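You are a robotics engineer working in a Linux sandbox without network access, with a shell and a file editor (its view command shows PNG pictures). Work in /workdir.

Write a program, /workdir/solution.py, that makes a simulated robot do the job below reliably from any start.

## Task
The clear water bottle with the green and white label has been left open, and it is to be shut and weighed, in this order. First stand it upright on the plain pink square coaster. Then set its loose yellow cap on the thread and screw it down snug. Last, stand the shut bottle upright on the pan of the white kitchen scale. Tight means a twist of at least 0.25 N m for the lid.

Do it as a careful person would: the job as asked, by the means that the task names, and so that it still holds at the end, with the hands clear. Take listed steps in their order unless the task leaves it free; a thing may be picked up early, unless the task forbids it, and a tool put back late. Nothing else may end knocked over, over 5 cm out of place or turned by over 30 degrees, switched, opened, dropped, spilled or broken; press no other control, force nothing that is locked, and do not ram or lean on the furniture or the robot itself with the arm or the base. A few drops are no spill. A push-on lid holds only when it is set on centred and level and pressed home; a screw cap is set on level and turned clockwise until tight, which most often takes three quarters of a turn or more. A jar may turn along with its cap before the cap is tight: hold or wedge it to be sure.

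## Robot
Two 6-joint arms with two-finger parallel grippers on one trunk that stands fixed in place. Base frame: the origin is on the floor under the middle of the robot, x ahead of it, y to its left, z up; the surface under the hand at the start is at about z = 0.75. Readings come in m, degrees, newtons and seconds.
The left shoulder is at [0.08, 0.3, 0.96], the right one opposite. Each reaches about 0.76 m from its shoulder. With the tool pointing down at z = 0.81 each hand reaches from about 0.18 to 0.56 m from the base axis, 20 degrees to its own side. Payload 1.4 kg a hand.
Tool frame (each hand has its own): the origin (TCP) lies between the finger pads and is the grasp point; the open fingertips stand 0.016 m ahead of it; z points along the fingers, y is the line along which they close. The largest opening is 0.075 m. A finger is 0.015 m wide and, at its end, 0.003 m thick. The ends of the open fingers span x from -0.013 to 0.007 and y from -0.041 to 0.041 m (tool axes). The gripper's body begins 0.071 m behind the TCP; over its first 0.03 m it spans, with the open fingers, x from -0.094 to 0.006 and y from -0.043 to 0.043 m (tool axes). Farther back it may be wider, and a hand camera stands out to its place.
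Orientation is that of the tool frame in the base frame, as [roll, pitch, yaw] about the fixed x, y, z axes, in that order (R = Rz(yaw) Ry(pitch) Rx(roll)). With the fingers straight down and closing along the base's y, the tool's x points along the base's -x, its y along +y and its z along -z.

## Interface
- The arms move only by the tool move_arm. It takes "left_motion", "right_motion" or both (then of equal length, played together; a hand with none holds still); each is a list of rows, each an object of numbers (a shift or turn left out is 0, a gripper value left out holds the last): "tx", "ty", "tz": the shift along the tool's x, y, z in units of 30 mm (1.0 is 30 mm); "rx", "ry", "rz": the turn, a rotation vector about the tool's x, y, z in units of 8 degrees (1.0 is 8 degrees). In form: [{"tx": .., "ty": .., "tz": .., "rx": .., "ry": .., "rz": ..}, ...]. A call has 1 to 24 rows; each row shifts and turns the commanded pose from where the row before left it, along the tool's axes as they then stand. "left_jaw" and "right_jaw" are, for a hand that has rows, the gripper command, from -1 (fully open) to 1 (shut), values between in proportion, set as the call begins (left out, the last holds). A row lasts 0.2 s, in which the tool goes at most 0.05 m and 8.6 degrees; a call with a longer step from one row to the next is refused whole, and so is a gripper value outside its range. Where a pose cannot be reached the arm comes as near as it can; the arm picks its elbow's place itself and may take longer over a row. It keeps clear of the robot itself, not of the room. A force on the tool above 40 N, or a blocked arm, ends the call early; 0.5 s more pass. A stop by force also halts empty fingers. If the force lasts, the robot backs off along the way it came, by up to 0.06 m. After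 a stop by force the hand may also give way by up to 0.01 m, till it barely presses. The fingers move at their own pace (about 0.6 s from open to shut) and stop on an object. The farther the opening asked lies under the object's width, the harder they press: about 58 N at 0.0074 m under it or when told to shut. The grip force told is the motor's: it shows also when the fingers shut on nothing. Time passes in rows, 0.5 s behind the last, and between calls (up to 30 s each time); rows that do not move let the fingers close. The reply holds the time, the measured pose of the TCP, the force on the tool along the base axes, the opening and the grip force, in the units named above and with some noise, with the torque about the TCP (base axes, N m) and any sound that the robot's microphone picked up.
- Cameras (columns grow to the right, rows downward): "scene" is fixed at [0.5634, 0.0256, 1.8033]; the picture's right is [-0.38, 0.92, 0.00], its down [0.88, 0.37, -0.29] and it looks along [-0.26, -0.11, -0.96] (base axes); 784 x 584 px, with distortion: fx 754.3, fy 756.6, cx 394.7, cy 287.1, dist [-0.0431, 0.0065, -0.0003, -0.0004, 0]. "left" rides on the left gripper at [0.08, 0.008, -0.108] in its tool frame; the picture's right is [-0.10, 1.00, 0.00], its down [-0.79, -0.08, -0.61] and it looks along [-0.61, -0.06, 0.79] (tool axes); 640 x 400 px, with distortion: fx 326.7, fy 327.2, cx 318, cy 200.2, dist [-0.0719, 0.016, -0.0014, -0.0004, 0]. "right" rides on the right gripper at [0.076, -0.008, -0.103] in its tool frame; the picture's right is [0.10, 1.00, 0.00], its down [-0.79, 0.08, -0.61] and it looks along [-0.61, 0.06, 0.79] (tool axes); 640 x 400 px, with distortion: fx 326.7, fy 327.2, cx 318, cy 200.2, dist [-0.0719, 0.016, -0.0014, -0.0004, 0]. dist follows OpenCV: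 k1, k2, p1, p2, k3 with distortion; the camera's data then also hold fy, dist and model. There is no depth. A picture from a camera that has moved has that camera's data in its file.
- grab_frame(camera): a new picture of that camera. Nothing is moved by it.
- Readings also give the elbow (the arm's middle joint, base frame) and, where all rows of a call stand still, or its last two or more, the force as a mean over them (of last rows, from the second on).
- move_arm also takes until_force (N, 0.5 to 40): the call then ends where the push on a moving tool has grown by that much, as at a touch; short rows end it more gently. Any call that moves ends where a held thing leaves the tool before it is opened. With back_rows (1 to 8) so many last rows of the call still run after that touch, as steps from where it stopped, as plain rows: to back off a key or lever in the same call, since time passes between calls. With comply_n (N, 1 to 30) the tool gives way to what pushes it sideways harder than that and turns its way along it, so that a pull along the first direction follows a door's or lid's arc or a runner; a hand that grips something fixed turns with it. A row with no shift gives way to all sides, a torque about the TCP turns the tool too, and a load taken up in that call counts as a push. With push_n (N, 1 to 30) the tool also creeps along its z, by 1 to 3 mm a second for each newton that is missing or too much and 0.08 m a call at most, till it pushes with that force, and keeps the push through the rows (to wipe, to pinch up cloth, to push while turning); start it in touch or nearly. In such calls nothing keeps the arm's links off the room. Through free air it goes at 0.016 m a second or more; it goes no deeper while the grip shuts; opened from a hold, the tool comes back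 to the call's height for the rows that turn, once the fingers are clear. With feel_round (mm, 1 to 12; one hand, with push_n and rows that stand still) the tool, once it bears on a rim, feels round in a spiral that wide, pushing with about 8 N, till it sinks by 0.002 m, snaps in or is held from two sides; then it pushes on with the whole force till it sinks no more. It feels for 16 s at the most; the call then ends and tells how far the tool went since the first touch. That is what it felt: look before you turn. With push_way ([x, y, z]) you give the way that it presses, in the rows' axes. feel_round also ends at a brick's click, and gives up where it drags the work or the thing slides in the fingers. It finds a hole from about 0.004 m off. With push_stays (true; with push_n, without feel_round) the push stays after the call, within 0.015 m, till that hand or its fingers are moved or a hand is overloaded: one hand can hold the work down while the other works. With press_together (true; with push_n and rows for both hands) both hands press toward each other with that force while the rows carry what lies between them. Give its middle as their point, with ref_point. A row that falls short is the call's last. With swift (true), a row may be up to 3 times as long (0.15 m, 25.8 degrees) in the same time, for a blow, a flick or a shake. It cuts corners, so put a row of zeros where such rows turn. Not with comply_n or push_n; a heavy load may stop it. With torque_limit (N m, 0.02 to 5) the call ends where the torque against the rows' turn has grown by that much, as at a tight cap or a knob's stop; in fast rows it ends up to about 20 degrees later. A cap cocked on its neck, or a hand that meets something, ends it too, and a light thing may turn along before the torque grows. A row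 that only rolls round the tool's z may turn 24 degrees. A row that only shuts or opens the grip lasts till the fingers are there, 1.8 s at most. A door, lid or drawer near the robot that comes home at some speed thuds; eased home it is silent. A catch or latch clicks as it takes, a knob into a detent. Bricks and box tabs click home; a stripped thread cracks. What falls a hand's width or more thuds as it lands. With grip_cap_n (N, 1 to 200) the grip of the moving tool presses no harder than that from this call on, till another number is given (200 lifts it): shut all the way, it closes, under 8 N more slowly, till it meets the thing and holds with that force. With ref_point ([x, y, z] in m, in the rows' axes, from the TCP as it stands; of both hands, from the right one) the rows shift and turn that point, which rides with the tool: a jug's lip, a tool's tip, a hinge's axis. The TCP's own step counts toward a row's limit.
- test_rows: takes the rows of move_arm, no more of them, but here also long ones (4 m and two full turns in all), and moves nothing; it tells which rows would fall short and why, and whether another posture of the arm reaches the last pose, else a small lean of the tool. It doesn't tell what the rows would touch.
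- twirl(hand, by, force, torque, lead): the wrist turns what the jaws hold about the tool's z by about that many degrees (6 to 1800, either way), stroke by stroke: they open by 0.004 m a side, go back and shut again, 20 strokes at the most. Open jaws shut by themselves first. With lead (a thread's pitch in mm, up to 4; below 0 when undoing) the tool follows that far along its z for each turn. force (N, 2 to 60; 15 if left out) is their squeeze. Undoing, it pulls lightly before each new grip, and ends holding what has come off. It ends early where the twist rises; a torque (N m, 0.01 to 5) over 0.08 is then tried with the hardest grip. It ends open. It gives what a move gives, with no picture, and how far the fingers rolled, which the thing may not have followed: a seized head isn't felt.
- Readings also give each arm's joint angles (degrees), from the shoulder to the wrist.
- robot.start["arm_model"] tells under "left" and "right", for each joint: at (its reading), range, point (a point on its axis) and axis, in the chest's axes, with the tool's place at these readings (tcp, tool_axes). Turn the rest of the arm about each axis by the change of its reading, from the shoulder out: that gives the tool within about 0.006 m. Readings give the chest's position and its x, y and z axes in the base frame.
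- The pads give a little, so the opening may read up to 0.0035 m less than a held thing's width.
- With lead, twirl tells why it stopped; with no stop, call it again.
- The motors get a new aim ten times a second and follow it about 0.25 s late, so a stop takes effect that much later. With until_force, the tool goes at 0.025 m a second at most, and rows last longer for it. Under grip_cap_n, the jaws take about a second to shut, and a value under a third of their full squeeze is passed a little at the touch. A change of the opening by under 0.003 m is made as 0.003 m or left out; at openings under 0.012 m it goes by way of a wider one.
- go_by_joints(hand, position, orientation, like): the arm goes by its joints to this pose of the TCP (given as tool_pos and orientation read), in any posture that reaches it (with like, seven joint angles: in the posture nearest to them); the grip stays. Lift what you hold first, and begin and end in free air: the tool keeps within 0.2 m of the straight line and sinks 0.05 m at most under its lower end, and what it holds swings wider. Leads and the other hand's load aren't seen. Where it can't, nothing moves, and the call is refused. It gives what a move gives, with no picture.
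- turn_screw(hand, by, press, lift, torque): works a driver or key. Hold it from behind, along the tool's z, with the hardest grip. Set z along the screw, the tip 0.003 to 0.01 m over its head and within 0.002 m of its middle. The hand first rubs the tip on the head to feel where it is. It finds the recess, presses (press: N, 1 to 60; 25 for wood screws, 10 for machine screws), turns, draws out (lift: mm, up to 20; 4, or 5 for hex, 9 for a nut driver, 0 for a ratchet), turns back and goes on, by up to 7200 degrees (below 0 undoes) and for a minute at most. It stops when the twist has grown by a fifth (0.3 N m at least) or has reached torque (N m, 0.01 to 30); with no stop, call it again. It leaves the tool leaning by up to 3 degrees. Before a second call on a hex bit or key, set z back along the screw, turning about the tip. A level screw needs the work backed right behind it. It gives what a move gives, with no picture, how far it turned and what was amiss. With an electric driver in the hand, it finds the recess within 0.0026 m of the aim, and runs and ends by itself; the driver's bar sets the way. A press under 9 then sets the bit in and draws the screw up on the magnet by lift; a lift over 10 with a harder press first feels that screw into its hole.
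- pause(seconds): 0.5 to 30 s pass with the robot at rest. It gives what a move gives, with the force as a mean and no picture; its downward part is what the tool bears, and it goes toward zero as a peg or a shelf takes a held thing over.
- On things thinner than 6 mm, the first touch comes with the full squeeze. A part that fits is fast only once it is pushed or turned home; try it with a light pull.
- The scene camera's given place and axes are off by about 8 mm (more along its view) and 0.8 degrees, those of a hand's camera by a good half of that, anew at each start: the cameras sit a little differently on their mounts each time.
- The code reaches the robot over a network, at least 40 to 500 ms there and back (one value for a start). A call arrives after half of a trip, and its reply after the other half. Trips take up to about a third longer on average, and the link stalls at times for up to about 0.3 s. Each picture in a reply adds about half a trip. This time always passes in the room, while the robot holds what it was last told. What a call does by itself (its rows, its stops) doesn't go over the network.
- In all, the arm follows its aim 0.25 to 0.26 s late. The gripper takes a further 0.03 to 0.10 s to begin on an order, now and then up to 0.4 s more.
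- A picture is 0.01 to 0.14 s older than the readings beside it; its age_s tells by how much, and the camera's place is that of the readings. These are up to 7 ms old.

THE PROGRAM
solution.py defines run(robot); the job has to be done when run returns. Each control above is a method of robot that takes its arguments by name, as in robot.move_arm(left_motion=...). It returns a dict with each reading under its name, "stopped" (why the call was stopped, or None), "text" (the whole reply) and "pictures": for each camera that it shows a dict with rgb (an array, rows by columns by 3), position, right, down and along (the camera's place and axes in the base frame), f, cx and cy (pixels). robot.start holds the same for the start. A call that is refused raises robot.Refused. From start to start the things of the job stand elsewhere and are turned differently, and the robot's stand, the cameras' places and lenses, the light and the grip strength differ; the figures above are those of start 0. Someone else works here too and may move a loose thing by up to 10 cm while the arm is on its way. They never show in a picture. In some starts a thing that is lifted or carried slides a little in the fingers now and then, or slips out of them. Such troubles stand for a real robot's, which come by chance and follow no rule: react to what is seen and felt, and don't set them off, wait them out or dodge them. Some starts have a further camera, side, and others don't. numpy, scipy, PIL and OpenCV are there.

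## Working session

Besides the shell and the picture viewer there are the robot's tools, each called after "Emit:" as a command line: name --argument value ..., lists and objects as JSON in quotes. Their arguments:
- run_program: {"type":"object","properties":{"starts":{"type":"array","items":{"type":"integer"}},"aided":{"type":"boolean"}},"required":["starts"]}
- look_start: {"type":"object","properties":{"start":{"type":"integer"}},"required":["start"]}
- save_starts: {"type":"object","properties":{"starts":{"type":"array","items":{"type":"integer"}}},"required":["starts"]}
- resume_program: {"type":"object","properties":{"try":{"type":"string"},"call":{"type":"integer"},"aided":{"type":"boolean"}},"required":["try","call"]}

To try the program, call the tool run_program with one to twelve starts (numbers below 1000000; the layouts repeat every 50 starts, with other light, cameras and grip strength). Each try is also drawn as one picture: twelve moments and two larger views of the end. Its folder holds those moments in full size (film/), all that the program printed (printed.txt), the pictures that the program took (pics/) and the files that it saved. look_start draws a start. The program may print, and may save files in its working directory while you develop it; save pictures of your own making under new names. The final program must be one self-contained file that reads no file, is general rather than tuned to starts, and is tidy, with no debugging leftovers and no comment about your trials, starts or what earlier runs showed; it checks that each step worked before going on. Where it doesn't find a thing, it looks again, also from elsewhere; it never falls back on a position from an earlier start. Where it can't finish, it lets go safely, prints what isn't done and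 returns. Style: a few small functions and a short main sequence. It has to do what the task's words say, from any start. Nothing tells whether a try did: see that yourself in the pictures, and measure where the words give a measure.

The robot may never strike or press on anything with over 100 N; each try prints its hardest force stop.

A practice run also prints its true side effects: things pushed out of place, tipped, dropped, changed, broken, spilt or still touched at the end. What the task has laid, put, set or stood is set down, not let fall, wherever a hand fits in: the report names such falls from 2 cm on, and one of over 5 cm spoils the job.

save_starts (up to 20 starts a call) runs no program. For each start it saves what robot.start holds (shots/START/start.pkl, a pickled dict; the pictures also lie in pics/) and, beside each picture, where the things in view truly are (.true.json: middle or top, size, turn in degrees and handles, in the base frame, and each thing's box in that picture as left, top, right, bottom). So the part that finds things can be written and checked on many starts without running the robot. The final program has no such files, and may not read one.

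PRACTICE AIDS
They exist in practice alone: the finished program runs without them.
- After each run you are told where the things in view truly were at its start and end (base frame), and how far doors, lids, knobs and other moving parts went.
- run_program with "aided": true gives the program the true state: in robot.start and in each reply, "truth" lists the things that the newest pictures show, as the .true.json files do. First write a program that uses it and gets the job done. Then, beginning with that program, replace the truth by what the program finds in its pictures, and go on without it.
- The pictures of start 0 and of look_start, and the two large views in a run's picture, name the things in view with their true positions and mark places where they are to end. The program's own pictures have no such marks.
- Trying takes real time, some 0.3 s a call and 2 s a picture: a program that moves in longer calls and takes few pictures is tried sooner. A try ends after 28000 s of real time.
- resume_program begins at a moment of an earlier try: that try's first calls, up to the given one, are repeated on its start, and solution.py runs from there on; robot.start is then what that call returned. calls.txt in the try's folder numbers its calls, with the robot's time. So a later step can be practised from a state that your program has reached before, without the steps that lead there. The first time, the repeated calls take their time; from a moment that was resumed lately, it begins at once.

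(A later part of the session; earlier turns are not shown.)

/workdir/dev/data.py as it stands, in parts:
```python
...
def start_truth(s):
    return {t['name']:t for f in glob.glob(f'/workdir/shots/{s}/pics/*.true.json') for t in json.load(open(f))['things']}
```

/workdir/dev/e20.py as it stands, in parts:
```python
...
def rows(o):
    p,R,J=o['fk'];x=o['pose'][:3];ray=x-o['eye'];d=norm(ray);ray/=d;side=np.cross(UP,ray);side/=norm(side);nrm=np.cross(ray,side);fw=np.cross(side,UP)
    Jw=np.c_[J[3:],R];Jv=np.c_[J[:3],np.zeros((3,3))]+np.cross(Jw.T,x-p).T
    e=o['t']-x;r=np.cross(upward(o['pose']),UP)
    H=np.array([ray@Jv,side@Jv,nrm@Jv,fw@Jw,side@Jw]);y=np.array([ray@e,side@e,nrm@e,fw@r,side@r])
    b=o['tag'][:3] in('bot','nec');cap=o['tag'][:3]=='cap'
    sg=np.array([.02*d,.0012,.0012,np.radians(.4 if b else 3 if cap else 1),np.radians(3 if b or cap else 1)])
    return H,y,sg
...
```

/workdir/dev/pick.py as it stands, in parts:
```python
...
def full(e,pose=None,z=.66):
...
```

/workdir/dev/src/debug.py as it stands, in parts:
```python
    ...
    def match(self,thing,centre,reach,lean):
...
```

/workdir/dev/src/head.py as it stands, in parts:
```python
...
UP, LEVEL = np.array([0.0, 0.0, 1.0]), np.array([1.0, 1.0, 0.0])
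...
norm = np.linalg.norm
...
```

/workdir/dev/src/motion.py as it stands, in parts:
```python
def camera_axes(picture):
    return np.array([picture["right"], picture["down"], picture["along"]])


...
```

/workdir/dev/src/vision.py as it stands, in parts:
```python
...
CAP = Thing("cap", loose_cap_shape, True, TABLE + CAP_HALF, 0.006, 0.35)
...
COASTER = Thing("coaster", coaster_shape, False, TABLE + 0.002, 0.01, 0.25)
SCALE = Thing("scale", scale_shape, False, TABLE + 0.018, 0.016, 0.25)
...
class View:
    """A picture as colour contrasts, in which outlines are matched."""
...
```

Emit:
run_program --starts '[40]' --aided false

```text
start 40: the program ran to its end; ended at 447 s after 277 calls; force stops 0; side effects: none; picture: runs/041_start40/film.png
truly, at the start (base frame, m): water bottle middle [0.736, -0.127, 0.856], turned -134.0 degrees; pink pulp coaster middle [0.511, 0.013, 0.751], turned -96.0 degrees; kitchen scale pan top [0.55, -0.2, 0.768], turned -90.0 degrees; kitchen scale tare button middle [0.446, -0.255, 0.769], slid to -0.0 (shut 0.0, open 0.002); lid middle [0.532, 0.27, 0.756], turned -90.0 degrees; pink cards in an open sleeve middle [0.42, -0.45, 0.751], turned -90.0 degrees; kitchen scale middle [0.532, -0.2, 0.759], turned -90.0 degrees; right bench drawer middle [0.528, -0.264, 0.63], slid to 0.0 (shut 0.0, open 0.36); middle bench drawer middle [0.528, 0.351, 0.63], slid to 0.0 (shut 0.0, open 0.36); sponge middle [0.65, 0.215, 0.766]; rough cream art board middle [0.655, 0.36, 0.751], turned -88.0 degrees; blue wave gift box lid middle [0.64, -0.49, 0.779], turned -88.0 degrees; blue wave gift box middle [0.64, -0.49, 0.77], turned -88.0 degrees; blank art board middle [0.66, 0.51, 0.751], turned -92.0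 degrees; rinsing bowl middle [0.83, 0.23, 0.784], turned -90.0 degrees
truly, at the end (base frame, m): water bottle middle [0.55, -0.199, 0.874], turned -143.0 degrees; pink pulp coaster middle [0.511, 0.013, 0.751], turned -95.0 degrees; kitchen scale pan top [0.55, -0.2, 0.768], turned -90.0 degrees; pink cards in an open sleeve middle [0.42, -0.45, 0.751], turned -90.0 degrees; kitchen scale tare button middle [0.446, -0.255, 0.769], slid to -0.0 (shut 0.0, open 0.002); lid middle [0.55, -0.199, 0.978], turned -39.0 degrees
truly, parts that move: kitchen scale tare button slides from 0 (shut) to 2 (open) mm: -0 at the start, -0 to -0 on the way, -0 at the end; right bench drawer slides from 0 (shut) to 360 (open) mm: 0 at the start, 0 to 0 on the way, 0 at the end; middle bench drawer slides from 0 (shut) to 360 (open) mm: 0 at the start, 0 to 0 on the way, 0 at the end; sealer arm turns from -28 (shut) to 0 (open) degrees: -28 at the start, -28 to -28 on the way, -28 at the end; sealer timer dial turns from -60 (shut) to 60 (open) degrees: -60 at the start, -60 to -60 on the way, -60 at the end
Trouble: the right arm was stopped: stopped in row 9 (right hand): the held thing left the tool; the commanded pose is now the measured one
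Trouble: the right arm was stopped: stopped in row 7 (right hand): the held thing left the tool; the commanded pose is now the measured one
```

Emit:
run_program --starts '[201,305,410,517,622,727,833,944,1046,1149]' --aided false

```text
start 201: the program ran to its end; ended at 472 s after 242 calls; force stops 0; side effects: none; picture: runs/042_start201/film.png
truly, at the start (base frame, m): water bottle middle [0.681, 0.06, 0.856], turned -51.0 degrees; pink pulp coaster middle [0.478, 0.065, 0.751], turned -114.0 degrees; kitchen scale pan top [0.551, -0.2, 0.768], turned -90.0 degrees; kitchen scale tare button middle [0.447, -0.255, 0.769], slid to -0.0 (shut 0.0, open 0.002); lid middle [0.533, 0.27, 0.756], turned -90.0 degrees; pink cards in an open sleeve middle [0.42, -0.45, 0.751], turned -90.0 degrees; kitchen scale middle [0.533, -0.2, 0.759], turned -90.0 degrees; right bench drawer middle [0.528, -0.264, 0.63], slid to 0.0 (shut 0.0, open 0.36); sponge middle [0.65, 0.215, 0.766]; middle bench drawer middle [0.528, 0.351, 0.63], slid to 0.0 (shut 0.0, open 0.36); rough cream art board middle [0.655, 0.36, 0.751], turned -88.0 degrees; blue wave gift box lid middle [0.64, -0.49, 0.779], turned -88.0 degrees; blue wave gift box middle [0.64, -0.49, 0.77], turned -88.0 degrees; blank art board middle [0.66, 0.51, 0.751], turned -92.0 degrees
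truly, at the end (base frame, m): water bottle middle [0.556, -0.199, 0.874], turned -66.0 degrees; pink pulp coaster middle [0.478, 0.065, 0.751], turned -115.0 degrees; kitchen scale pan top [0.551, -0.2, 0.768], turned -90.0 degrees; pink cards in an open sleeve middle [0.42, -0.45, 0.751], turned -90.0 degrees; kitchen scale tare button middle [0.447, -0.255, 0.769], slid to -0.0 (shut 0.0, open 0.002); lid middle [0.556, -0.199, 0.978], turned -28.0 degrees; blue wave gift box lid middle [0.64, -0.49, 0.779], turned -88.0 degrees
truly, parts that move: kitchen scale tare button slides from 0 (shut) to 2 (open) mm: -0 at the start, -0 to -0 on the way, -0 at the end; right bench drawer slides from 0 (shut) to 360 (open) mm: 0 at the start, 0 to 0 on the way, 0 at the end; middle bench drawer slides from 0 (shut) to 360 (open) mm: 0 at the start, 0 to 0 on the way, 0 at the end; water mister trigger turns from 0 (shut) to 20 (open) degrees: -0 at the start, -0 to -0 on the way, -0 at the end; sealer arm turns from -28 (shut) to 0 (open) degrees: -28 at the start, -28 to -28 on the way, -28 at the end; sealer timer dial turns from -60 (shut) to 60 (open) degrees: -60 at the start, -60 to -60 on the way, -60 at the end
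Trouble: no posture reaches the bottle from the side

start 305: the program ran to its end; ended at 364 s after 206 calls; force stops 0; side effects: none; picture: runs/042_start305/film.png
truly, at the start (base frame, m): water bottle middle [0.558, -0.057, 0.856], turned 160.0 degrees; pink pulp coaster middle [0.464, 0.061, 0.751], turned 50.0 degrees; kitchen scale pan top [0.543, -0.25, 0.768], turned -90.0 degrees; kitchen scale tare button middle [0.439, -0.305, 0.769], slid to -0.0 (shut 0.0, open 0.002); kitchen scale middle [0.525, -0.25, 0.759], turned -90.0 degrees; lid middle [0.525, 0.22, 0.756], turned -90.0 degrees; pink cards in an open sleeve middle [0.42, -0.5, 0.751], turned -90.0 degrees; rough cream art board middle [0.655, 0.31, 0.751], turned -88.0 degrees; sponge middle [0.65, 0.165, 0.766]; blank art board middle [0.66, 0.46, 0.751], turned -92.0 degrees; blue wave gift box lid middle [0.64, -0.54, 0.779], turned -88.0 degrees; blue wave gift box middle [0.64, -0.54, 0.77], turned -88.0 degrees; blank art board middle [0.66, 0.61, 0.751], turned -87.0 degrees
truly, at the end (base frame, m): water bottle middle [0.543, -0.249, 0.874], turned 140.0 degrees; pink pulp coaster middle [0.464, 0.061, 0.751], turned 49.0 degrees; kitchen scale pan top [0.543, -0.25, 0.768], turned -90.0 degrees; pink cards in an open sleeve middle [0.42, -0.5, 0.751], turned -90.0 degrees; lid middle [0.543, -0.249, 0.978], turned -30.0 degrees; kitchen scale tare button middle [0.439, -0.305, 0.769], slid to -0.0 (shut 0.0, open 0.002)
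truly, parts that move: kitchen scale tare button slides from 0 (shut) to 2 (open) mm: -0 at the start, -0 to -0 on the way, -0 at the end; middle bench drawer slides from 0 (shut) to 360 (open) mm: 0 at the start, 0 to 0 on the way, 0 at the end; sealer arm turns from -28 (shut) to 0 (open) degrees: -28 at the start, -28 to -28 on the way, -28 at the end; sealer timer dial turns from -60 (shut) to 60 (open) degrees: -60 at the start, -60 to -60 on the way, -60 at the end

start 410: the program ran to its end; ended at 335 s after 215 calls; force stops 0; side effects: none; picture: runs/042_start410/film.png
truly, at the start (base frame, m): water bottle middle [0.549, -0.079, 0.856], turned 147.0 degrees; pink pulp coaster middle [0.509, 0.098, 0.751], turned -146.0 degrees; kitchen scale pan top [0.551, -0.25, 0.768], turned -90.0 degrees; kitchen scale tare button middle [0.447, -0.305, 0.769], slid to -0.0 (shut 0.0, open 0.002); kitchen scale middle [0.533, -0.25, 0.759], turned -90.0 degrees; lid middle [0.533, 0.22, 0.756], turned -90.0 degrees; pink cards in an open sleeve middle [0.42, -0.5, 0.751], turned -90.0 degrees; rough cream art board middle [0.655, 0.31, 0.751], turned -88.0 degrees; sponge middle [0.65, 0.165, 0.766]; blank art board middle [0.66, 0.46, 0.751], turned -92.0 degrees; blue wave gift box lid middle [0.64, -0.54, 0.779], turned -88.0 degrees; blue wave gift box middle [0.64, -0.54, 0.77], turned -88.0 degrees; blank art board middle [0.66, 0.61, 0.751], turned -87.0 degrees
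truly, at the end (base frame, m): water bottle middle [0.547, -0.245, 0.874], turned 129.0 degrees; pink pulp coaster middle [0.509, 0.098, 0.751], turned -146.0 degrees; kitchen scale pan top [0.551, -0.25, 0.768], turned -90.0 degrees; pink cards in an open sleeve middle [0.42, -0.5, 0.751], turned -90.0 degrees; kitchen scale tare button middle [0.447, -0.305, 0.769], slid to -0.0 (shut 0.0, open 0.002); lid middle [0.547, -0.245, 0.978], turned -24.0 degrees
truly, parts that move: kitchen scale tare button slides from 0 (shut) to 2 (open) mm: -0 at the start, -0 to -0 on the way, -0 at the end; middle bench drawer slides from 0 (shut) to 360 (open) mm: 0 at the start, 0 to 0 on the way, 0 at the end; sealer arm turns from -28 (shut) to 0 (open) degrees: -28 at the start, -28 to -28 on the way, -28 at the end; sealer timer dial turns from -60 (shut) to 60 (open) degrees: -60 at the start, -60 to -60 on the way, -60 at the end

start 517: the program ran to its end; ended at 324 s after 212 calls; force stops 0; side effects: none; picture: runs/042_start517/film.png
truly, at the start (base frame, m): water bottle middle [0.664, 0.055, 0.856], turned -25.0 degrees; pink pulp coaster middle [0.496, 0.126, 0.751], turned -98.0 degrees; kitchen scale pan top [0.529, -0.2, 0.768], turned -90.0 degrees; kitchen scale tare button middle [0.425, -0.255, 0.769], slid to -0.0 (shut 0.0, open 0.002); lid middle [0.511, 0.27, 0.756], turned -90.0 degrees; kitchen scale middle [0.511, -0.2, 0.759], turned -90.0 degrees; pink cards in an open sleeve middle [0.42, -0.45, 0.751], turned -90.0 degrees; right bench drawer middle [0.528, -0.264, 0.63], slid to 0.0 (shut 0.0, open 0.36); middle bench drawer middle [0.528, 0.351, 0.63], slid to 0.0 (shut 0.0, open 0.36); sponge middle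 [0.65, 0.215, 0.766]; rough cream art board middle [0.655, 0.36, 0.751], turned -88.0 degrees; blue wave gift box lid middle [0.64, -0.49, 0.779], turned -88.0 degrees; blue wave gift box middle [0.64, -0.49, 0.77], turned -88.0 degrees; blank art board middle [0.66, 0.51, 0.751], turned -92.0 degrees
truly, at the end (base frame, m): water bottle middle [0.515, -0.195, 0.874], turned -42.0 degrees; pink pulp coaster middle [0.496, 0.126, 0.751], turned -98.0 degrees; kitchen scale pan top [0.529, -0.2, 0.768], turned -90.0 degrees; pink cards in an open sleeve middle [0.42, -0.45, 0.751], turned -90.0 degrees; lid middle [0.515, -0.195, 0.978], turned -38.0 degrees; kitchen scale tare button middle [0.425, -0.255, 0.769], slid to -0.0 (shut 0.0, open 0.002)
truly, parts that move: kitchen scale tare button slides from 0 (shut) to 2 (open) mm: -0 at the start, -0 to -0 on the way, -0 at the end; right bench drawer slides from 0 (shut) to 360 (open) mm: 0 at the start, 0 to 0 on the way, 0 at the end; middle bench drawer slides from 0 (shut) to 360 (open) mm: 0 at the start, 0 to 0 on the way, 0 at the end; water mister trigger turns from 0 (shut) to 20 (open) degrees: -0 at the start, -0 to -0 on the way, -0 at the end; sealer arm turns from -28 (shut) to 0 (open) degrees: -28 at the start, -28 to -28 on the way, -28 at the end; sealer timer dial turns from -60 (shut) to 60 (open) degrees: -60 at the start, -60 to -60 on the way, -60 at the end

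start 622: the program ran to its end; ended at 409 s after 215 calls; force stops 0; side effects: none; picture: runs/042_start622/film.png
truly, at the start (base frame, m): water bottle middle [0.579, 0.092, 0.856], turned -179.0 degrees; pink pulp coaster middle [0.41, 0.302, 0.751], turned 74.0 degrees; kitchen scale pan top [0.548, -0.132, 0.768], turned -90.0 degrees; kitchen scale tare button middle [0.444, -0.187, 0.769], slid to -0.0 (shut 0.0, open 0.002); lid middle [0.53, 0.338, 0.756], turned -90.0 degrees; kitchen scale middle [0.53, -0.132, 0.759], turned -90.0 degrees; pink cards in an open sleeve middle [0.47, -0.5, 0.751], turned -90.0 degrees; right bench drawer middle [0.578, -0.314, 0.63], slid to 0.0 (shut 0.0, open 0.36); middle bench drawer middle [0.578, 0.301, 0.63], slid to 0.0 (shut 0.0, open 0.36); rough cream art board middle [0.705, 0.31, 0.751], turned -88.0 degrees; sponge middle [0.7, 0.165, 0.766]; blank art board middle [0.71, 0.46, 0.751], turned -92.0 degrees; blue wave gift box lid middle [0.69, -0.54, 0.779], turned -88.0 degrees; blue wave gift box middle [0.69, -0.54, 0.77], turned -88.0 degrees
truly, at the end (base frame, m): water bottle middle [0.544, -0.127, 0.874], turned 162.0 degrees; pink pulp coaster middle [0.41, 0.302, 0.751], turned 74.0 degrees; kitchen scale pan top [0.548, -0.132, 0.768], turned -90.0 degrees; pink cards in an open sleeve middle [0.47, -0.5, 0.751], turned -90.0 degrees; kitchen scale tare button middle [0.444, -0.187, 0.769], slid to -0.0 (shut 0.0, open 0.002)
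truly, parts that move: kitchen scale tare button slides from 0 (shut) to 2 (open) mm: -0 at the start, -0 to -0 on the way, -0 at the end; right bench drawer slides from 0 (shut) to 360 (open) mm: 0 at the start, 0 to 0 on the way, 0 at the end; middle bench drawer slides from 0 (shut) to 360 (open) mm: 0 at the start, 0 to 0 on the way, 0 at the end

start 727: the program ran to its end; ended at 604 s after 342 calls; force stops 0; side effects: none; picture: runs/042_start727/film.png
truly, at the start (base frame, m): water bottle middle [0.695, 0.004, 0.856], turned 146.0 degrees; pink pulp coaster middle [0.379, 0.275, 0.751], turned -112.0 degrees; kitchen scale pan top [0.498, -0.109, 0.768], turned -90.0 degrees; lid middle [0.48, 0.361, 0.756], turned -90.0 degrees; kitchen scale tare button middle [0.394, -0.164, 0.769], slid to -0.0 (shut 0.0, open 0.002); pink cards in an open sleeve middle [0.42, -0.5, 0.751], turned -90.0 degrees; kitchen scale middle [0.48, -0.109, 0.759], turned -90.0 degrees; right bench drawer middle [0.528, -0.314, 0.63], slid to 0.0 (shut 0.0, open 0.36); middle bench drawer middle [0.528, 0.301, 0.63], slid to 0.0 (shut 0.0, open 0.36); rough cream art board middle [0.655, 0.31, 0.751], turned -88.0 degrees; sponge middle [0.65, 0.165, 0.766]; blank art board middle [0.66, 0.46, 0.751], turned -92.0 degrees; blue wave gift box lid middle [0.64, -0.54, 0.779], turned -88.0 degrees; blue wave gift box middle [0.64, -0.54, 0.77], turned -88.0 degrees; blank art board middle [0.66, 0.61, 0.751], turned -87.0 degrees
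truly, at the end (base frame, m): water bottle middle [0.486, -0.105, 0.874], turned 138.0 degrees; pink pulp coaster middle [0.379, 0.275, 0.751], turned -112.0 degrees; kitchen scale pan top [0.498, -0.109, 0.768], turned -90.0 degrees; pink cards in an open sleeve middle [0.42, -0.5, 0.751], turned -90.0 degrees
truly, parts that move: kitchen scale tare button slides from 0 (shut) to 2 (open) mm: -0 at the start, -0 to -0 on the way, -0 at the end; right bench drawer slides from 0 (shut) to 360 (open) mm: 0 at the start, 0 to 0 on the way, 0 at the end; middle bench drawer slides from 0 (shut) to 360 (open) mm: 0 at the start, 0 to 0 on the way, 0 at the end; water mister trigger turns from 0 (shut) to 20 (open) degrees: -0 at the start, -0 to -0 on the way, -0 at the end
Trouble: the right arm was stopped: stopped in row 10 (right hand): the held thing left the tool; the commanded pose is now the measured one
Trouble: the neck is not where it was expected

start 833: the program ran to its end; ended at 387 s after 259 calls; force stops 0; side effects: none; picture: runs/042_start833/film.png
truly, at the start (base frame, m): water bottle middle [0.594, -0.086, 0.856], turned 148.0 degrees; pink pulp coaster middle [0.44, 0.031, 0.751], turned 60.0 degrees; kitchen scale pan top [0.457, -0.25, 0.768], turned -90.0 degrees; kitchen scale tare button middle [0.353, -0.305, 0.769], slid to -0.0 (shut 0.0, open 0.002); kitchen scale middle [0.439, -0.25, 0.759], turned -90.0 degrees; lid middle [0.439, 0.22, 0.756], turned -90.0 degrees; pink cards in an open sleeve middle [0.42, -0.5, 0.751], turned -90.0 degrees; right bench drawer middle [0.528, -0.314, 0.63], slid to 0.0 (shut 0.0, open 0.36); middle bench drawer middle [0.528, 0.301, 0.63], slid to 0.0 (shut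 0.0, open 0.36); rough cream art board middle [0.655, 0.31, 0.751], turned -88.0 degrees; sponge middle [0.65, 0.165, 0.766]; blank art board middle [0.66, 0.46, 0.751], turned -92.0 degrees; blue wave gift box lid middle [0.64, -0.54, 0.779], turned -88.0 degrees; blue wave gift box middle [0.64, -0.54, 0.77], turned -88.0 degrees; blank art board middle [0.66, 0.61, 0.751], turned -87.0 degrees
truly, at the end (base frame, m): water bottle middle [0.461, -0.241, 0.874], turned 168.0 degrees; pink pulp coaster middle [0.44, 0.031, 0.751], turned 60.0 degrees; kitchen scale pan top [0.457, -0.25, 0.768], turned -90.0 degrees; pink cards in an open sleeve middle [0.42, -0.5, 0.751], turned -90.0 degrees; lid middle [0.461, -0.241, 0.978], turned 8.0 degrees; kitchen scale tare button middle [0.353, -0.305, 0.769], slid to -0.0 (shut 0.0, open 0.002); kitchen scale middle [0.439, -0.25, 0.759], turned -90.0 degrees
truly, parts that move: kitchen scale tare button slides from 0 (shut) to 2 (open) mm: -0 at the start, -0 to -0 on the way, -0 at the end; right bench drawer slides from 0 (shut) to 360 (open) mm: 0 at the start, 0 to 0 on the way, 0 at the end; middle bench drawer slides from 0 (shut) to 360 (open) mm: 0 at the start, 0 to 0 on the way, 0 at the end
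Trouble: the right arm was stopped: stopped in row 7 (right hand): the held thing left the tool; the commanded pose is now the measured one
Trouble: the right arm was stopped: stopped in row 7 (right hand): the held thing left the tool; the commanded pose is now the measured one

start 944: the program ran to its end; ended at 393 s after 245 calls; force stops 0; side effects: none; picture: runs/042_start944/film.png
truly, at the start (base frame, m): water bottle middle [0.521, 0.026, 0.856], turned -117.0 degrees; pink pulp coaster middle [0.438, 0.244, 0.751], turned -176.0 degrees; kitchen scale pan top [0.359, -0.2, 0.768], turned -90.0 degrees; lid middle [0.341, 0.27, 0.756], turned -90.0 degrees; kitchen scale middle [0.341, -0.2, 0.759], turned -90.0 degrees; kitchen scale tare button middle [0.255, -0.255, 0.769], slid to -0.0 (shut 0.0, open 0.002); pink cards in an open sleeve middle [0.37, -0.45, 0.751], turned -90.0 degrees; sponge middle [0.6, 0.215, 0.766]; rough cream art board middle [0.605, 0.36, 0.751], turned -88.0 degrees; right bench drawer middle [0.478, -0.264, 0.63], slid to 0.0 (shut 0.0, open 0.36); middle bench drawer middle [0.478, 0.351, 0.63], slid to 0.0 (shut 0.0, open 0.36); blue wave gift box lid middle [0.59, -0.49, 0.779], turned -88.0 degrees; blue wave gift box middle [0.59, -0.49, 0.77], turned -88.0 degrees; blank art board middle [0.61, 0.51, 0.751], turned -92.0 degrees; rinsing bowl middle [0.78, 0.23, 0.784], turned -90.0 degrees; dish of rice paste middle [0.78, 0.39, 0.761], turned -90.0 degrees
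truly, at the end (base frame, m): water bottle middle [0.364, -0.22, 0.874], turned -127.0 degrees; pink pulp coaster middle [0.438, 0.244, 0.751], turned -177.0 degrees; kitchen scale pan top [0.359, -0.2, 0.768], turned -90.0 degrees; pink cards in an open sleeve middle [0.37, -0.45, 0.751], turned -90.0 degrees; lid middle [0.364, -0.22, 0.978], turned -55.0 degrees; kitchen scale tare button middle [0.255, -0.255, 0.769], slid to -0.0 (shut 0.0, open 0.002); blue wave gift box lid middle [0.59, -0.49, 0.779], turned -88.0 degrees; kitchen scale middle [0.341, -0.2, 0.759], turned -90.0 degrees; blue wave gift box middle [0.59, -0.49, 0.77], turned -88.0 degrees
truly, parts that move: kitchen scale tare button slides from 0 (shut) to 2 (open) mm: -0 at the start, -0 to -0 on the way, -0 at the end; right bench drawer slides from 0 (shut) to 360 (open) mm: 0 at the start, 0 to 0 on the way, 0 at the end; middle bench drawer slides from 0 (shut) to 360 (open) mm: 0 at the start, 0 to 0 on the way, 0 at the end

start 1046: the program ran to its end; ended at 1026 s after 592 calls; force stops 0; side effects: board was pushed out of place; coaster was pushed out of place; board backing was pushed out of place; board mounted was pushed out of place; board was pushed out of place; offcut was pushed out of place; picture: runs/042_start1046/film.png
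truly, at the start (base frame, m): water bottle middle [0.614, -0.115, 0.856], turned 44.0 degrees; pink pulp coaster middle [0.297, 0.112, 0.751], turned 173.0 degrees; kitchen scale pan top [0.448, -0.264, 0.768], turned -90.0 degrees; kitchen scale tare button middle [0.344, -0.319, 0.769], slid to -0.0 (shut 0.0, open 0.002); kitchen scale middle [0.43, -0.264, 0.759], turned -90.0 degrees; lid middle [0.43, 0.206, 0.756], turned -90.0 degrees; rough cream art board middle [0.605, 0.26, 0.751], turned -88.0 degrees; blank art board middle [0.61, 0.41, 0.751], turned -92.0 degrees; pink cards in an open sleeve middle [0.37, -0.55, 0.751], turned -90.0 degrees; sponge middle [0.6, 0.115, 0.766]; blank art board middle [0.61, 0.56, 0.751], turned -87.0 degrees; blue wave gift box lid middle [0.59, -0.59, 0.779], turned -88.0 degrees; blue wave gift box middle [0.59, -0.59, 0.77], turned -88.0 degrees; dish of rice paste middle [0.78, 0.29, 0.761], turned -90.0 degrees; rinsing bowl middle [0.78, 0.13, 0.784], turned -90.0 degrees; indigo pigment pad middle [0.79, 0.43, 0.759], turned -90.0 degrees
truly, at the end (base frame, m): water bottle middle [0.82, 0.274, 0.878], turned 73.0 degrees; pink pulp coaster middle [0.297, 0.112, 0.751], turned 173.0 degrees; kitchen scale pan top [0.448, -0.264, 0.768], turned -90.0 degrees; pink cards in an open sleeve middle [0.37, -0.55, 0.751], turned -90.0 degrees; kitchen scale tare button middle [0.344, -0.319, 0.769], slid to -0.0 (shut 0.0, open 0.002); kitchen scale middle [0.43, -0.264, 0.759], turned -90.0 degrees; blue wave gift box lid middle [0.59, -0.59, 0.779], turned -88.0 degrees; lid middle [0.43, 0.206, 0.756], turned -90.0 degrees; blue wave gift box middle [0.59, -0.59, 0.77], turned -88.0 degrees
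truly, parts that move: kitchen scale tare button slides from 0 (shut) to 2 (open) mm: -0 at the start, -0 to -0 on the way, -0 at the end; sealer arm turns from -28 (shut) to 0 (open) degrees: -28 at the start, -28 to -28 on the way, -28 at the end; water mister trigger turns from 0 (shut) to 20 (open) degrees: -0 at the start, -0 to -0 on the way, -0 at the end; middle bench drawer slides from 0 (shut) to 360 (open) mm: 0 at the start, 0 to 0 on the way, 0 at the end
Trouble: the right hand does not reach [0.56 0.27 0.88]
Trouble: the bottle is not where it was expected
Trouble: the bottle is not where it was expected
Trouble: the bottle is not where it was expected
Trouble: no posture reaches both the bottle and its place
Trouble: no posture reaches both the bottle and its place
Trouble: no posture reaches both the bottle and its place
Trouble: no posture reaches both the bottle and its place
Trouble: no posture reaches both the bottle and its place
Trouble: no posture reaches both the bottle and its place
Not done: stand the bottle on the coaster, screw the cap on, stand the bottle on the scale

start 1149: the program ran to its end; ended at 404 s after 237 calls; force stops 0; side effects: none; picture: runs/042_start1149/film.png
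truly, at the start (base frame, m): water bottle middle [0.401, 0.042, 0.856], turned 117.0 degrees; pink pulp coaster middle [0.334, 0.235, 0.751], turned 137.0 degrees; kitchen scale pan top [0.448, -0.133, 0.768], turned -90.0 degrees; lid middle [0.43, 0.337, 0.756], turned -90.0 degrees; kitchen scale tare button middle [0.344, -0.188, 0.769], slid to -0.0 (shut 0.0, open 0.002); kitchen scale middle [0.43, -0.133, 0.759], turned -90.0 degrees; pink cards in an open sleeve middle [0.37, -0.5, 0.751], turned -90.0 degrees; rough cream art board middle [0.605, 0.31, 0.751], turned -88.0 degrees; right bench drawer middle [0.478, -0.314, 0.63], slid to 0.0 (shut 0.0, open 0.36); middle bench drawer middle [0.478, 0.301, 0.63], slid to 0.0 (shut 0.0, open 0.36); sponge middle [0.6, 0.165, 0.766]; blank art board middle [0.61, 0.46, 0.751], turned -92.0 degrees; blue wave gift box lid middle [0.59, -0.54, 0.779], turned -88.0 degrees; blue wave gift box middle [0.59, -0.54, 0.77], turned -88.0 degrees; blank art board middle [0.61, 0.61, 0.751], turned -87.0 degrees; dish of rice paste middle [0.78, 0.34, 0.761], turned -90.0 degrees
truly, at the end (base frame, m): water bottle middle [0.44, -0.137, 0.874], turned 122.0 degrees; pink pulp coaster middle [0.334, 0.235, 0.751], turned 137.0 degrees; kitchen scale pan top [0.448, -0.133, 0.768], turned -90.0 degrees; pink cards in an open sleeve middle [0.37, -0.5, 0.751], turned -90.0 degrees; lid middle [0.44, -0.137, 0.978], turned 7.0 degrees; blue wave gift box lid middle [0.59, -0.54, 0.779], turned -88.0 degrees; kitchen scale tare button middle [0.344, -0.188, 0.769], slid to -0.0 (shut 0.0, open 0.002); blue wave gift box middle [0.59, -0.54, 0.77], turned -88.0 degrees
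truly, parts that move: kitchen scale tare button slides from 0 (shut) to 2 (open) mm: -0 at the start, -0 to -0 on the way, -0 at the end; right bench drawer slides from 0 (shut) to 360 (open) mm: 0 at the start, 0 to 0 on the way, 0 at the end; middle bench drawer slides from 0 (shut) to 360 (open) mm: 0 at the start, 0 to 0 on the way, 0 at the end
Trouble: the right arm was stopped: stopped in row 7 (right hand): the held thing left the tool; the commanded pose is now the measured one
```

View /workdir/runs/042_start1046/film.png

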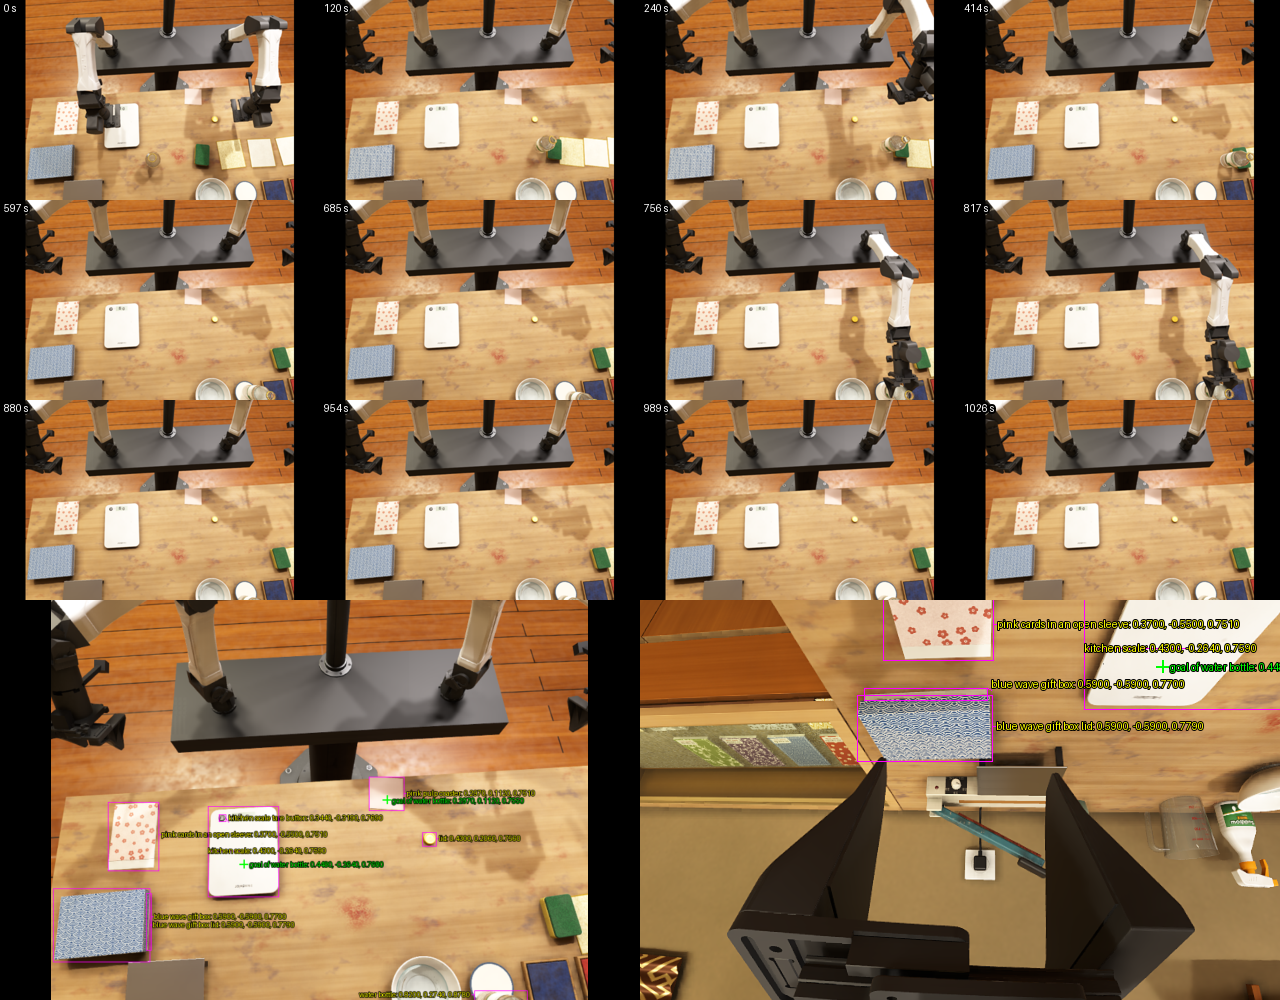

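```bash
cd /workdir/runs/042_start1046; ls pics/*.png | sed 's/pics.//;s/.png//;s/_scene/s/;s/_left/L/;s/_right/R/;s/_side/d/' | tr '\n' ' ' | cut -c1-900; md5sum solution.py /workdir/solution.py
```

```text
000L 000R 000s 001L 002R 013s 015R 019s 021R 025R 030R 033R 035R 038R 040R 043R 044s 047R 048s 051R 052s 055R 056s 072s 073s 075R 080L 085R 089s 091L 095L 099L 102L 104L 107L 109L 111L 112s 114L 115s 117L 118s 119L 129s 130s 132R 135s 137L 145s 147R 152L 156R 161L 168s 170R 174L 179R 183L 187L 191L 193L 195L 198L 200L 202L 203s 205L 206s 207L 216s 217s 219R 223L 228R 231s 233L 236L 240L 242L 245L 247L 249L 251L 252s 254L 255s 256L 265s 266s 268R 271s 273R 277L 281R 286L 293s 295R 299L 303R 308L 312R 316L 319L 324L 326L 328L 330L 332L 334L 335s 337L 338s 340L 341s 342L 351s 352s 354R 358L 362R 366L 370s 377s 378s 380R 384L 388R 392L 395s 397L 400L 404L 406L 408L 410L 412L 414L 415s 417L 418s 419L 428s 429s 431R 434s 436R 440L 444L 447L 451L 453L 456L 458L 460L 462L 463s 465L 466s 468L 469s 471L 472s 473L 483s 484s 486R 489s 491L 494L 498L 500L 502L 504L 506L 508L 509s 511L 512s 513L 522s 
30b5a2ac50b318c837be212eba2356bf  solution.py
30b5a2ac50b318c837be212eba2356bf  /workdir/solution.py
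```

```bash
cd /workdir/dev; cat data.py | head -40; python3 - <<'EOF'
from vt import *
import json
from PIL import Image
def load(run,f):
    d=json.load(open(f'/workdir/runs/{run}/pics/{f}.json'));d['rgb']=np.array(Image.open(f'/workdir/runs/{run}/pics/{f}.png').convert('RGB'));v=View(d,np.array(d['position']),camera_axes(d));v.pic=d;return v
np.set_printoptions(precision=3,suppress=True)
for f,doubt in(('013_scene',0),('015_right',.04)):
    v=load('042_start1046',f)
    for _ in range(2): print(f,v.match(COASTER,np.r_[.5,0,COASTER.height],np.r_[.3,.48,doubt],3*doubt))
    print('  near truth',v.match(COASTER,np.r_[.297,.112,COASTER.height],np.r_[.04,.04,doubt],3*doubt))
W=Image.new('RGB',(784+640,584));W.paste(Image.open('/workdir/runs/042_start1046/pics/013_scene.png'),(0,0));W.paste(Image.open('/workdir/runs/042_start1046/pics/015_right.png').rotate(180),(784,0));W.save('/tmp/m.png')
EOF
```

```text
import pickle,glob,numpy as np,cv2,re,json
np.set_printoptions(precision=1,suppress=True,linewidth=220)
def shots(tags=None,pat='01[12]'):
    for f in sorted(glob.glob(f'/workdir/runs/{pat}_*/data.pkl')):
        s=int(re.search(r'start(\d+)',f).group(1))
        for sh in pickle.load(open(f,'rb'))['shots']:
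            if tags is None or sh['tag'] in tags:
                sh['pic']['rgb']=cv2.imdecode(sh['pic']['png'],1);sh['start']=s
                sh['T']=dict(start_truth(s),**{t['name']:t for t in sh['rd']['truth']})
                yield sh
def starts(cams=('scene','side')):
    for s in range(40):
        d=pickle.load(open(f'/workdir/shots/{s}/start.pkl','rb'));T={}
        for c in d['pictures']: T.update({t['name']:t for t in json.load(open(f'/workdir/shots/{s}/pics/000_{c}.true.json'))['things']})
        for c in cams:
            if c in d['pictures']: yield dict(start=s,tag='start',cam=c,pic=d['pictures'][c],T=T,rd=d)
def start_truth(s):
    return {t['name']:t for f in glob.glob(f'/workdir/shots/{s}/pics/*.true.json') for t in json.load(open(f))['things']}
013_scene (np.float32(0.44571945), array([ 0.278,  0.113,  0.752, -0.139,  0.   ,  0.   ]))
013_scene (np.float32(0.44573194), array([ 0.278,  0.113,  0.752, -0.139,  0.   ,  0.   ]))
  near truth (np.float32(0.44571403), array([ 0.278,  0.113,  0.752, -0.139,  0.   ,  0.   ]))
015_right (np.float32(0.674104), array([ 0.541,  0.27 ,  0.792, -0.159, -0.072,  0.002]))
015_right (np.float32(0.67261076), array([ 0.541,  0.27 ,  0.792,  2.981, -0.072,  0.002]))
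  near truth (np.float32(0.25163475), array([0.306, 0.115, 0.731, 1.49 , 0.117, 0.012]))
```

View /tmp/m.png

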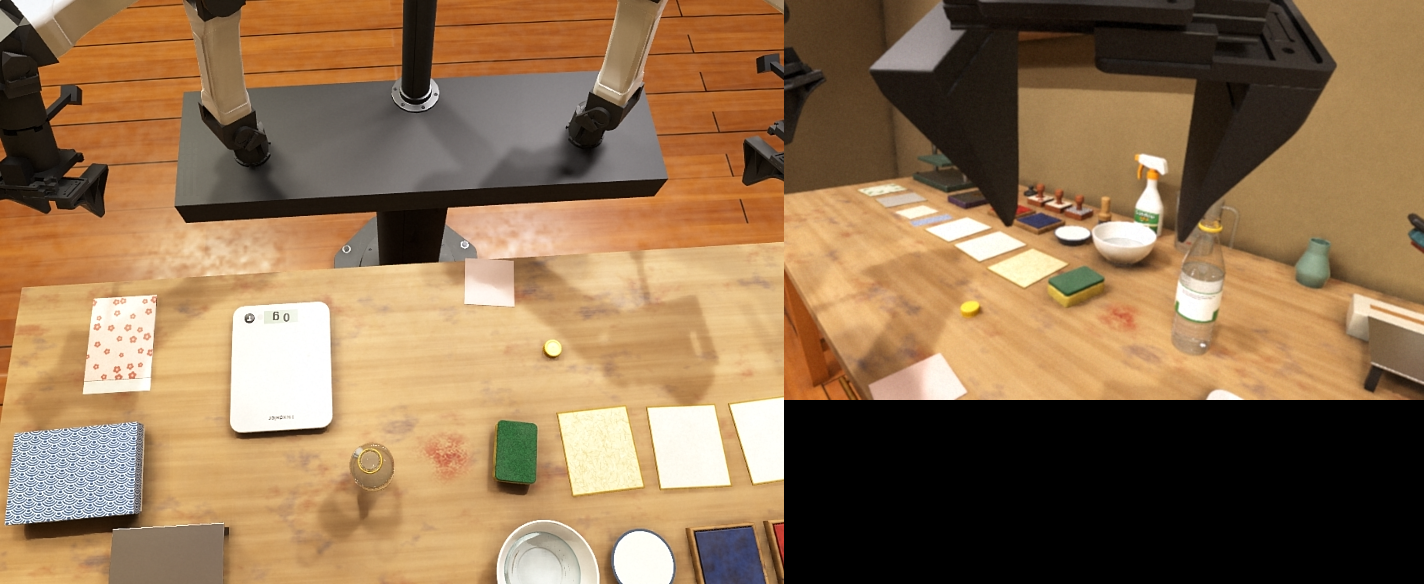

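Emit:
save_starts --starts '[40,41,42,43,44,45,46,47,48,49,2046,2096,2146,2196,2246,2016,2019,2049,2027,2022]'

```text
shots/40: start.pkl, pics/000_scene.true.json, pics/000_right.true.json, pics/000_left.true.json, pics/000_side.true.json
shots/41: start.pkl, pics/000_scene.true.json, pics/000_right.true.json, pics/000_left.true.json
shots/42: start.pkl, pics/000_scene.true.json, pics/000_right.true.json, pics/000_left.true.json, pics/000_side.true.json
shots/43: start.pkl, pics/000_scene.true.json, pics/000_right.true.json, pics/000_left.true.json
shots/44: start.pkl, pics/000_scene.true.json, pics/000_right.true.json, pics/000_left.true.json, pics/000_side.true.json
shots/45: start.pkl, pics/000_scene.true.json, pics/000_right.true.json, pics/000_left.true.json, pics/000_side.true.json
shots/46: start.pkl, pics/000_scene.true.json, pics/000_right.true.json, pics/000_left.true.json, pics/000_side.true.json
shots/47: start.pkl, pics/000_scene.true.json, pics/000_right.true.json, pics/000_left.true.json, pics/000_side.true.json
shots/48: start.pkl, pics/000_scene.true.json, pics/000_right.true.json, pics/000_left.true.json
shots/49: start.pkl, pics/000_scene.true.json, pics/000_right.true.json, pics/000_left.true.json, pics/000_side.true.json
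shots/2046: start.pkl, pics/000_scene.true.json, pics/000_right.true.json, pics/000_left.true.json
shots/2096: start.pkl, pics/000_scene.true.json, pics/000_right.true.json, pics/000_left.true.json
shots/2146: start.pkl, pics/000_scene.true.json, pics/000_right.true.json, pics/000_left.true.json
shots/2196: start.pkl, pics/000_scene.true.json, pics/000_right.true.json, pics/000_left.true.json
shots/2246: start.pkl, pics/000_scene.true.json, pics/000_right.true.json, pics/000_left.true.json
shots/2016: start.pkl, pics/000_scene.true.json, pics/000_right.true.json, pics/000_left.true.json, pics/000_side.true.json
shots/2019: start.pkl, pics/000_scene.true.json, pics/000_right.true.json, pics/000_left.true.json, pics/000_side.true.json
shots/2049: start.pkl, pics/000_scene.true.json, pics/000_right.true.json, pics/000_left.true.json
shots/2027: start.pkl, pics/000_scene.true.json, pics/000_right.true.json, pics/000_left.true.json
shots/2022: start.pkl, pics/000_scene.true.json, pics/000_right.true.json, pics/000_left.true.json
```

```bash
cd /workdir; ls runs | wc -l; ls runs | sed 's/.*start//' | sort -un | wc -l; nproc; ls shots | wc -l
```

```text
147
82
2
60
```

```bash
cd /workdir/dev; cat > firstpics.py <<'EOF'
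"""first scene picture after parking of each start number, and all start pictures, with the layout's truth"""
from vt import *
from PIL import Image
def load(path):
    d=json.load(open(path[:-4]+'.json'));d['rgb']=np.array(Image.open(path).convert('RGB'));return d
def mkview(d):
    v=View(d,np.array(d['position']),camera_axes(d));v.pic=d;return v
def firsts():
    out={}
    for r in sorted(glob.glob('/workdir/runs/0[2-9]*')):
        n=int(r.split('start')[1]);fs=sorted(glob.glob(r+'/pics/01[0-9]_scene.png'))
        if fs and 'resum' not in r: out[n]=fs[0]
    for r in glob.glob('/workdir/shots/*'):
        n=int(r.split('/')[-1]);out.setdefault(n,r+'/pics/000_scene.png')
    return out
EOF
python3 - <<'EOF'
from firstpics import *
np.set_printoptions(precision=0,suppress=True,linewidth=200)
F=firsts();print(len(F));rows=[];tiles=[]
for n,f in sorted(F.items()):
    d=load(f);T=start_truth(n%50);v=mkview(d)
    K=np.array([[d['f'],0,d['cx']],[0,d['fy'],d['cy']],[0,0,1]]);rgb=cv2.undistort(np.float32(d['rgb']),K,np.array(d['dist'],float))
    c=np.array(T['pink pulp coaster']['centre']);s,p=v.match(COASTER,np.r_[c[:2],.752],[.04,.04,0],0.)
    def col(x):
        u=v.project@(x-v.position);i,j=int(u[1]/u[2]),int(u[0]/u[2])
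        return rgb[i-5:i+6,j-5:j+6].reshape(-1,3).mean(0) if 6<i<578 and 6<j<778 else np.full(3,np.nan)
    sh=(p[:3]-c)*LEVEL;b=np.array(T['rough cream art board']['centre'])+sh
    u=v.project@(p[:3]-v.position);tiles.append(cv2.getRectSubPix(rgb,(80,80),(u[0]/u[2],u[1]/u[2])))
    rows.append(np.r_[n,s*100,col(p[:3]),col(b),col(b+[0,.15,0]),np.median(rgb.reshape(-1,3),0)])
A=np.array(rows);np.save('/tmp/A.npy',A)
pk=lambda c:(c[:,0]+c[:,2]-2*c[:,1])/(c.sum(1)+60)*1000
rg=lambda c:(c[:,0]-c[:,1])/(c.sum(1)+60)*1000
for nme,k in(('coaster',2),('cream',5),('white',8),('median',11)):
    c=A[:,k:k+3];print(nme,'pink',np.nanpercentile(pk(c),[0,5,25,50,75,95,100]),'r-g',np.nanpercentile(rg(c),[0,5,25,50,75,95,100]))
print('score',np.percentile(A[:,1],[0,5,25,50]));print(A[np.argsort(A[:,1])[:8]])
print(A[np.argsort(pk(A[:,2:5]))[:6]])
tiles+=[tiles[0]*0]*(-len(tiles)%16);cv2.imwrite('/tmp/m.png',np.vstack([np.hstack(tiles[i:i+16]) for i in range(0,len(tiles),16)])[...,::-1])
EOF
```

```text
92
coaster pink [-27. -10.  -2.   3.  13.  26.  45.] r-g [-21.  -0.  13.  28.  40.  59.  85.]
cream pink [-77. -71. -62. -55. -48. -33. -10.] r-g [-20.  -0.   6.  21.  28.  40.  55.]
white pink [-35. -30. -20. -12.  -6.   0.   1.] r-g [-26.  -4.   0.   6.  14.  28.  45.]
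median pink [-50. -32.  -1.  15.  27.  53.  73.] r-g [ 51.  75.  96. 112. 120. 143. 160.]
score [35. 61. 68. 70.]
[[2022.   35.  177.  165.  156.  253.  245.  192.  254.  251.  232.  195.  128.   85.]
 [1046.   45.  232.  202.  182.  253.  246.  203.  255.  252.  241.  196.  144.  103.]
 [2196.   59.  254.  225.  198.  253.  231.  166.  254.  236.  201.  199.  124.   84.]
 [2146.   60.  234.  206.  193.  207.  182.  129.  237.  223.  205.  161.  113.   82.]
 [2096.   61.  255.  229.  207.  248.  219.  157.  254.  234.  206.  202.  130.   85.]
 [  46.   62.  200.  154.  132.  236.  209.  158.  240.  219.  199.  178.  123.   83.]
 [2046.   63.  233.  212.  199.  221.  206.  159.  226.  219.  203.  180.  125.   94.]
 [   8.   65.  238.  216.  201.  229.  210.  154.  244.  235.  215.  178.  126.   85.]]
[[  1.  73. 254. 253. 231. 254. 254. 197. 254. 254. 254. 169. 130.  86.]
 [ 24.  74. 255. 250. 229. 254. 253. 203. 255. 255. 247. 196. 140.  86.]
 [  3.  71. 225. 241. 244. 222. 237. 209. 224. 244. 247. 172. 147.  99.]
 [ 39.  71. 248. 245. 234. 241. 240. 202.  nan  nan  nan 208. 156. 100.]
 [  9.  69. 255. 253. 242. 254. 253. 211.  nan  nan  nan 194. 146. 102.]
 [727.  71. 254. 233. 205. 253. 241. 189. 254. 252. 231. 190. 135.  82.]][ WARN:0@45.650] global loadsave.cpp:1063 imwrite_ Unsupported depth image for selected encoder is fallbacked to CV_8U.
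```

View /tmp/m.png

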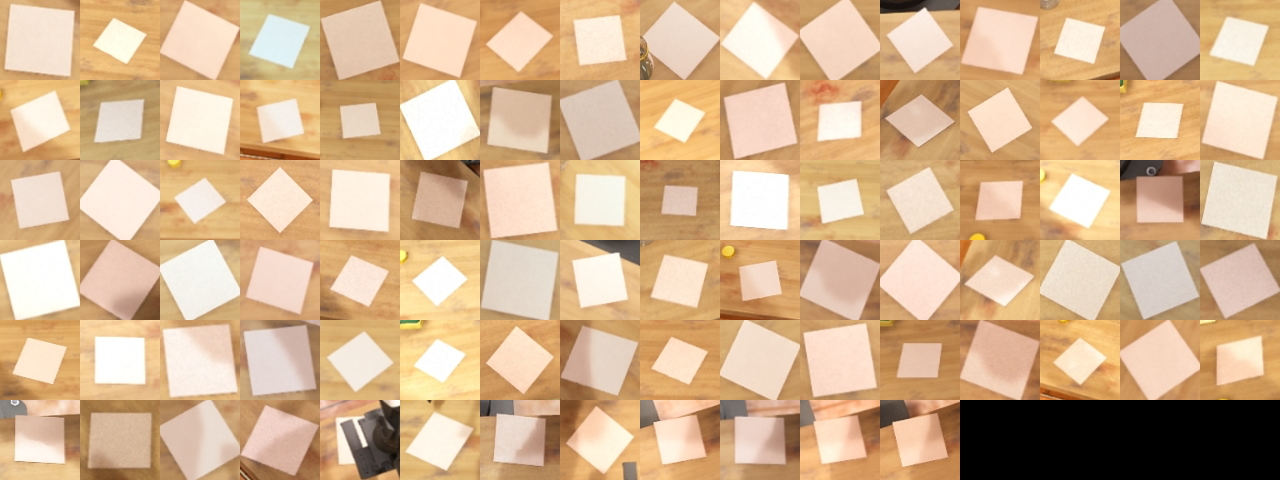

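```bash
cd /workdir/dev; python3 - <<'EOF'
from firstpics import *
T=start_truth(46);print({k:T[k].get('size') for k in T if 'board' in k or 'card' in k})
EOF
cat > falses.py <<'EOF'
from firstpics import *
from multiprocessing import Pool
cv2.setNumThreads(1)
def one(a):
    n,f=a;v=mkview(load(f));T=start_truth(n%50);out=[n]
    for thing,tn in((COASTER,'pink pulp coaster'),(SCALE,'kitchen scale pan'),(CAP,'lid')):
        t=T[tn];c=np.array(t.get('centre') or t['top'])
        s,p=v.match(thing,np.r_[.5,0,thing.height],np.r_[.3,.48,0],0.);hit=norm((p[:3]-c)[:2])<.06
        sc=v.score
        v.score=lambda th,poses,w:np.where(norm(poses[:,:2]-c[:2],axis=1)<(.12 if thing is SCALE else .08),-1,sc(th,poses,w))
        fs,fp=v.match(thing,np.r_[.5,0,thing.height],np.r_[.3,.48,0],0.);del v.score
        out+=[s*100*(1 if hit else -1),fs*100]
    return out
if __name__=='__main__':
    with Pool(2) as P: A=np.array(P.map(one,[(n,f) for n,f in sorted(firsts().items()) if '000_' not in f.split('/')[-1]]))
    np.set_printoptions(precision=0,suppress=True);print(len(A))
    for j,k in enumerate(('coaster','scale','cap')):
        print(k,'true',np.percentile(A[:,1+2*j],[0,2,5,25,50]),A[np.argsort(A[:,1+2*j])[:4],0],'false',np.percentile(A[:,2+2*j],[50,75,95,98,100]),A[np.argsort(-A[:,2+2*j])[:4],0])
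EOF
time OMP_NUM_THREADS=1 OPENBLAS_NUM_THREADS=1 python3 falses.py
```

```text
{'rough cream art board': [0.121, 0.136, 0.002], 'blank art board': [0.121, 0.136, 0.002], 'pink cards in an open sleeve': [0.116, 0.174, 0.003]}
82
coaster true [45. 64. 66. 69. 70.] [1046.   46.    8.   37.] false [30. 35. 51. 62. 65.] [13. 63. 44. 45.]
scale true [37. 62. 66. 69. 71.] [ 37.  45. 107.  34.] false [21. 23. 37. 38. 40.] [ 16.   1. 517.  17.]
cap true [29. 44. 47. 60. 64.] [  19.   39. 1046.  107.] false [20. 22. 25. 26. 29.] [  1. 129.  39. 103.]
real	2m7.453s
user	3m47.257s
sys	0m1.493s
```

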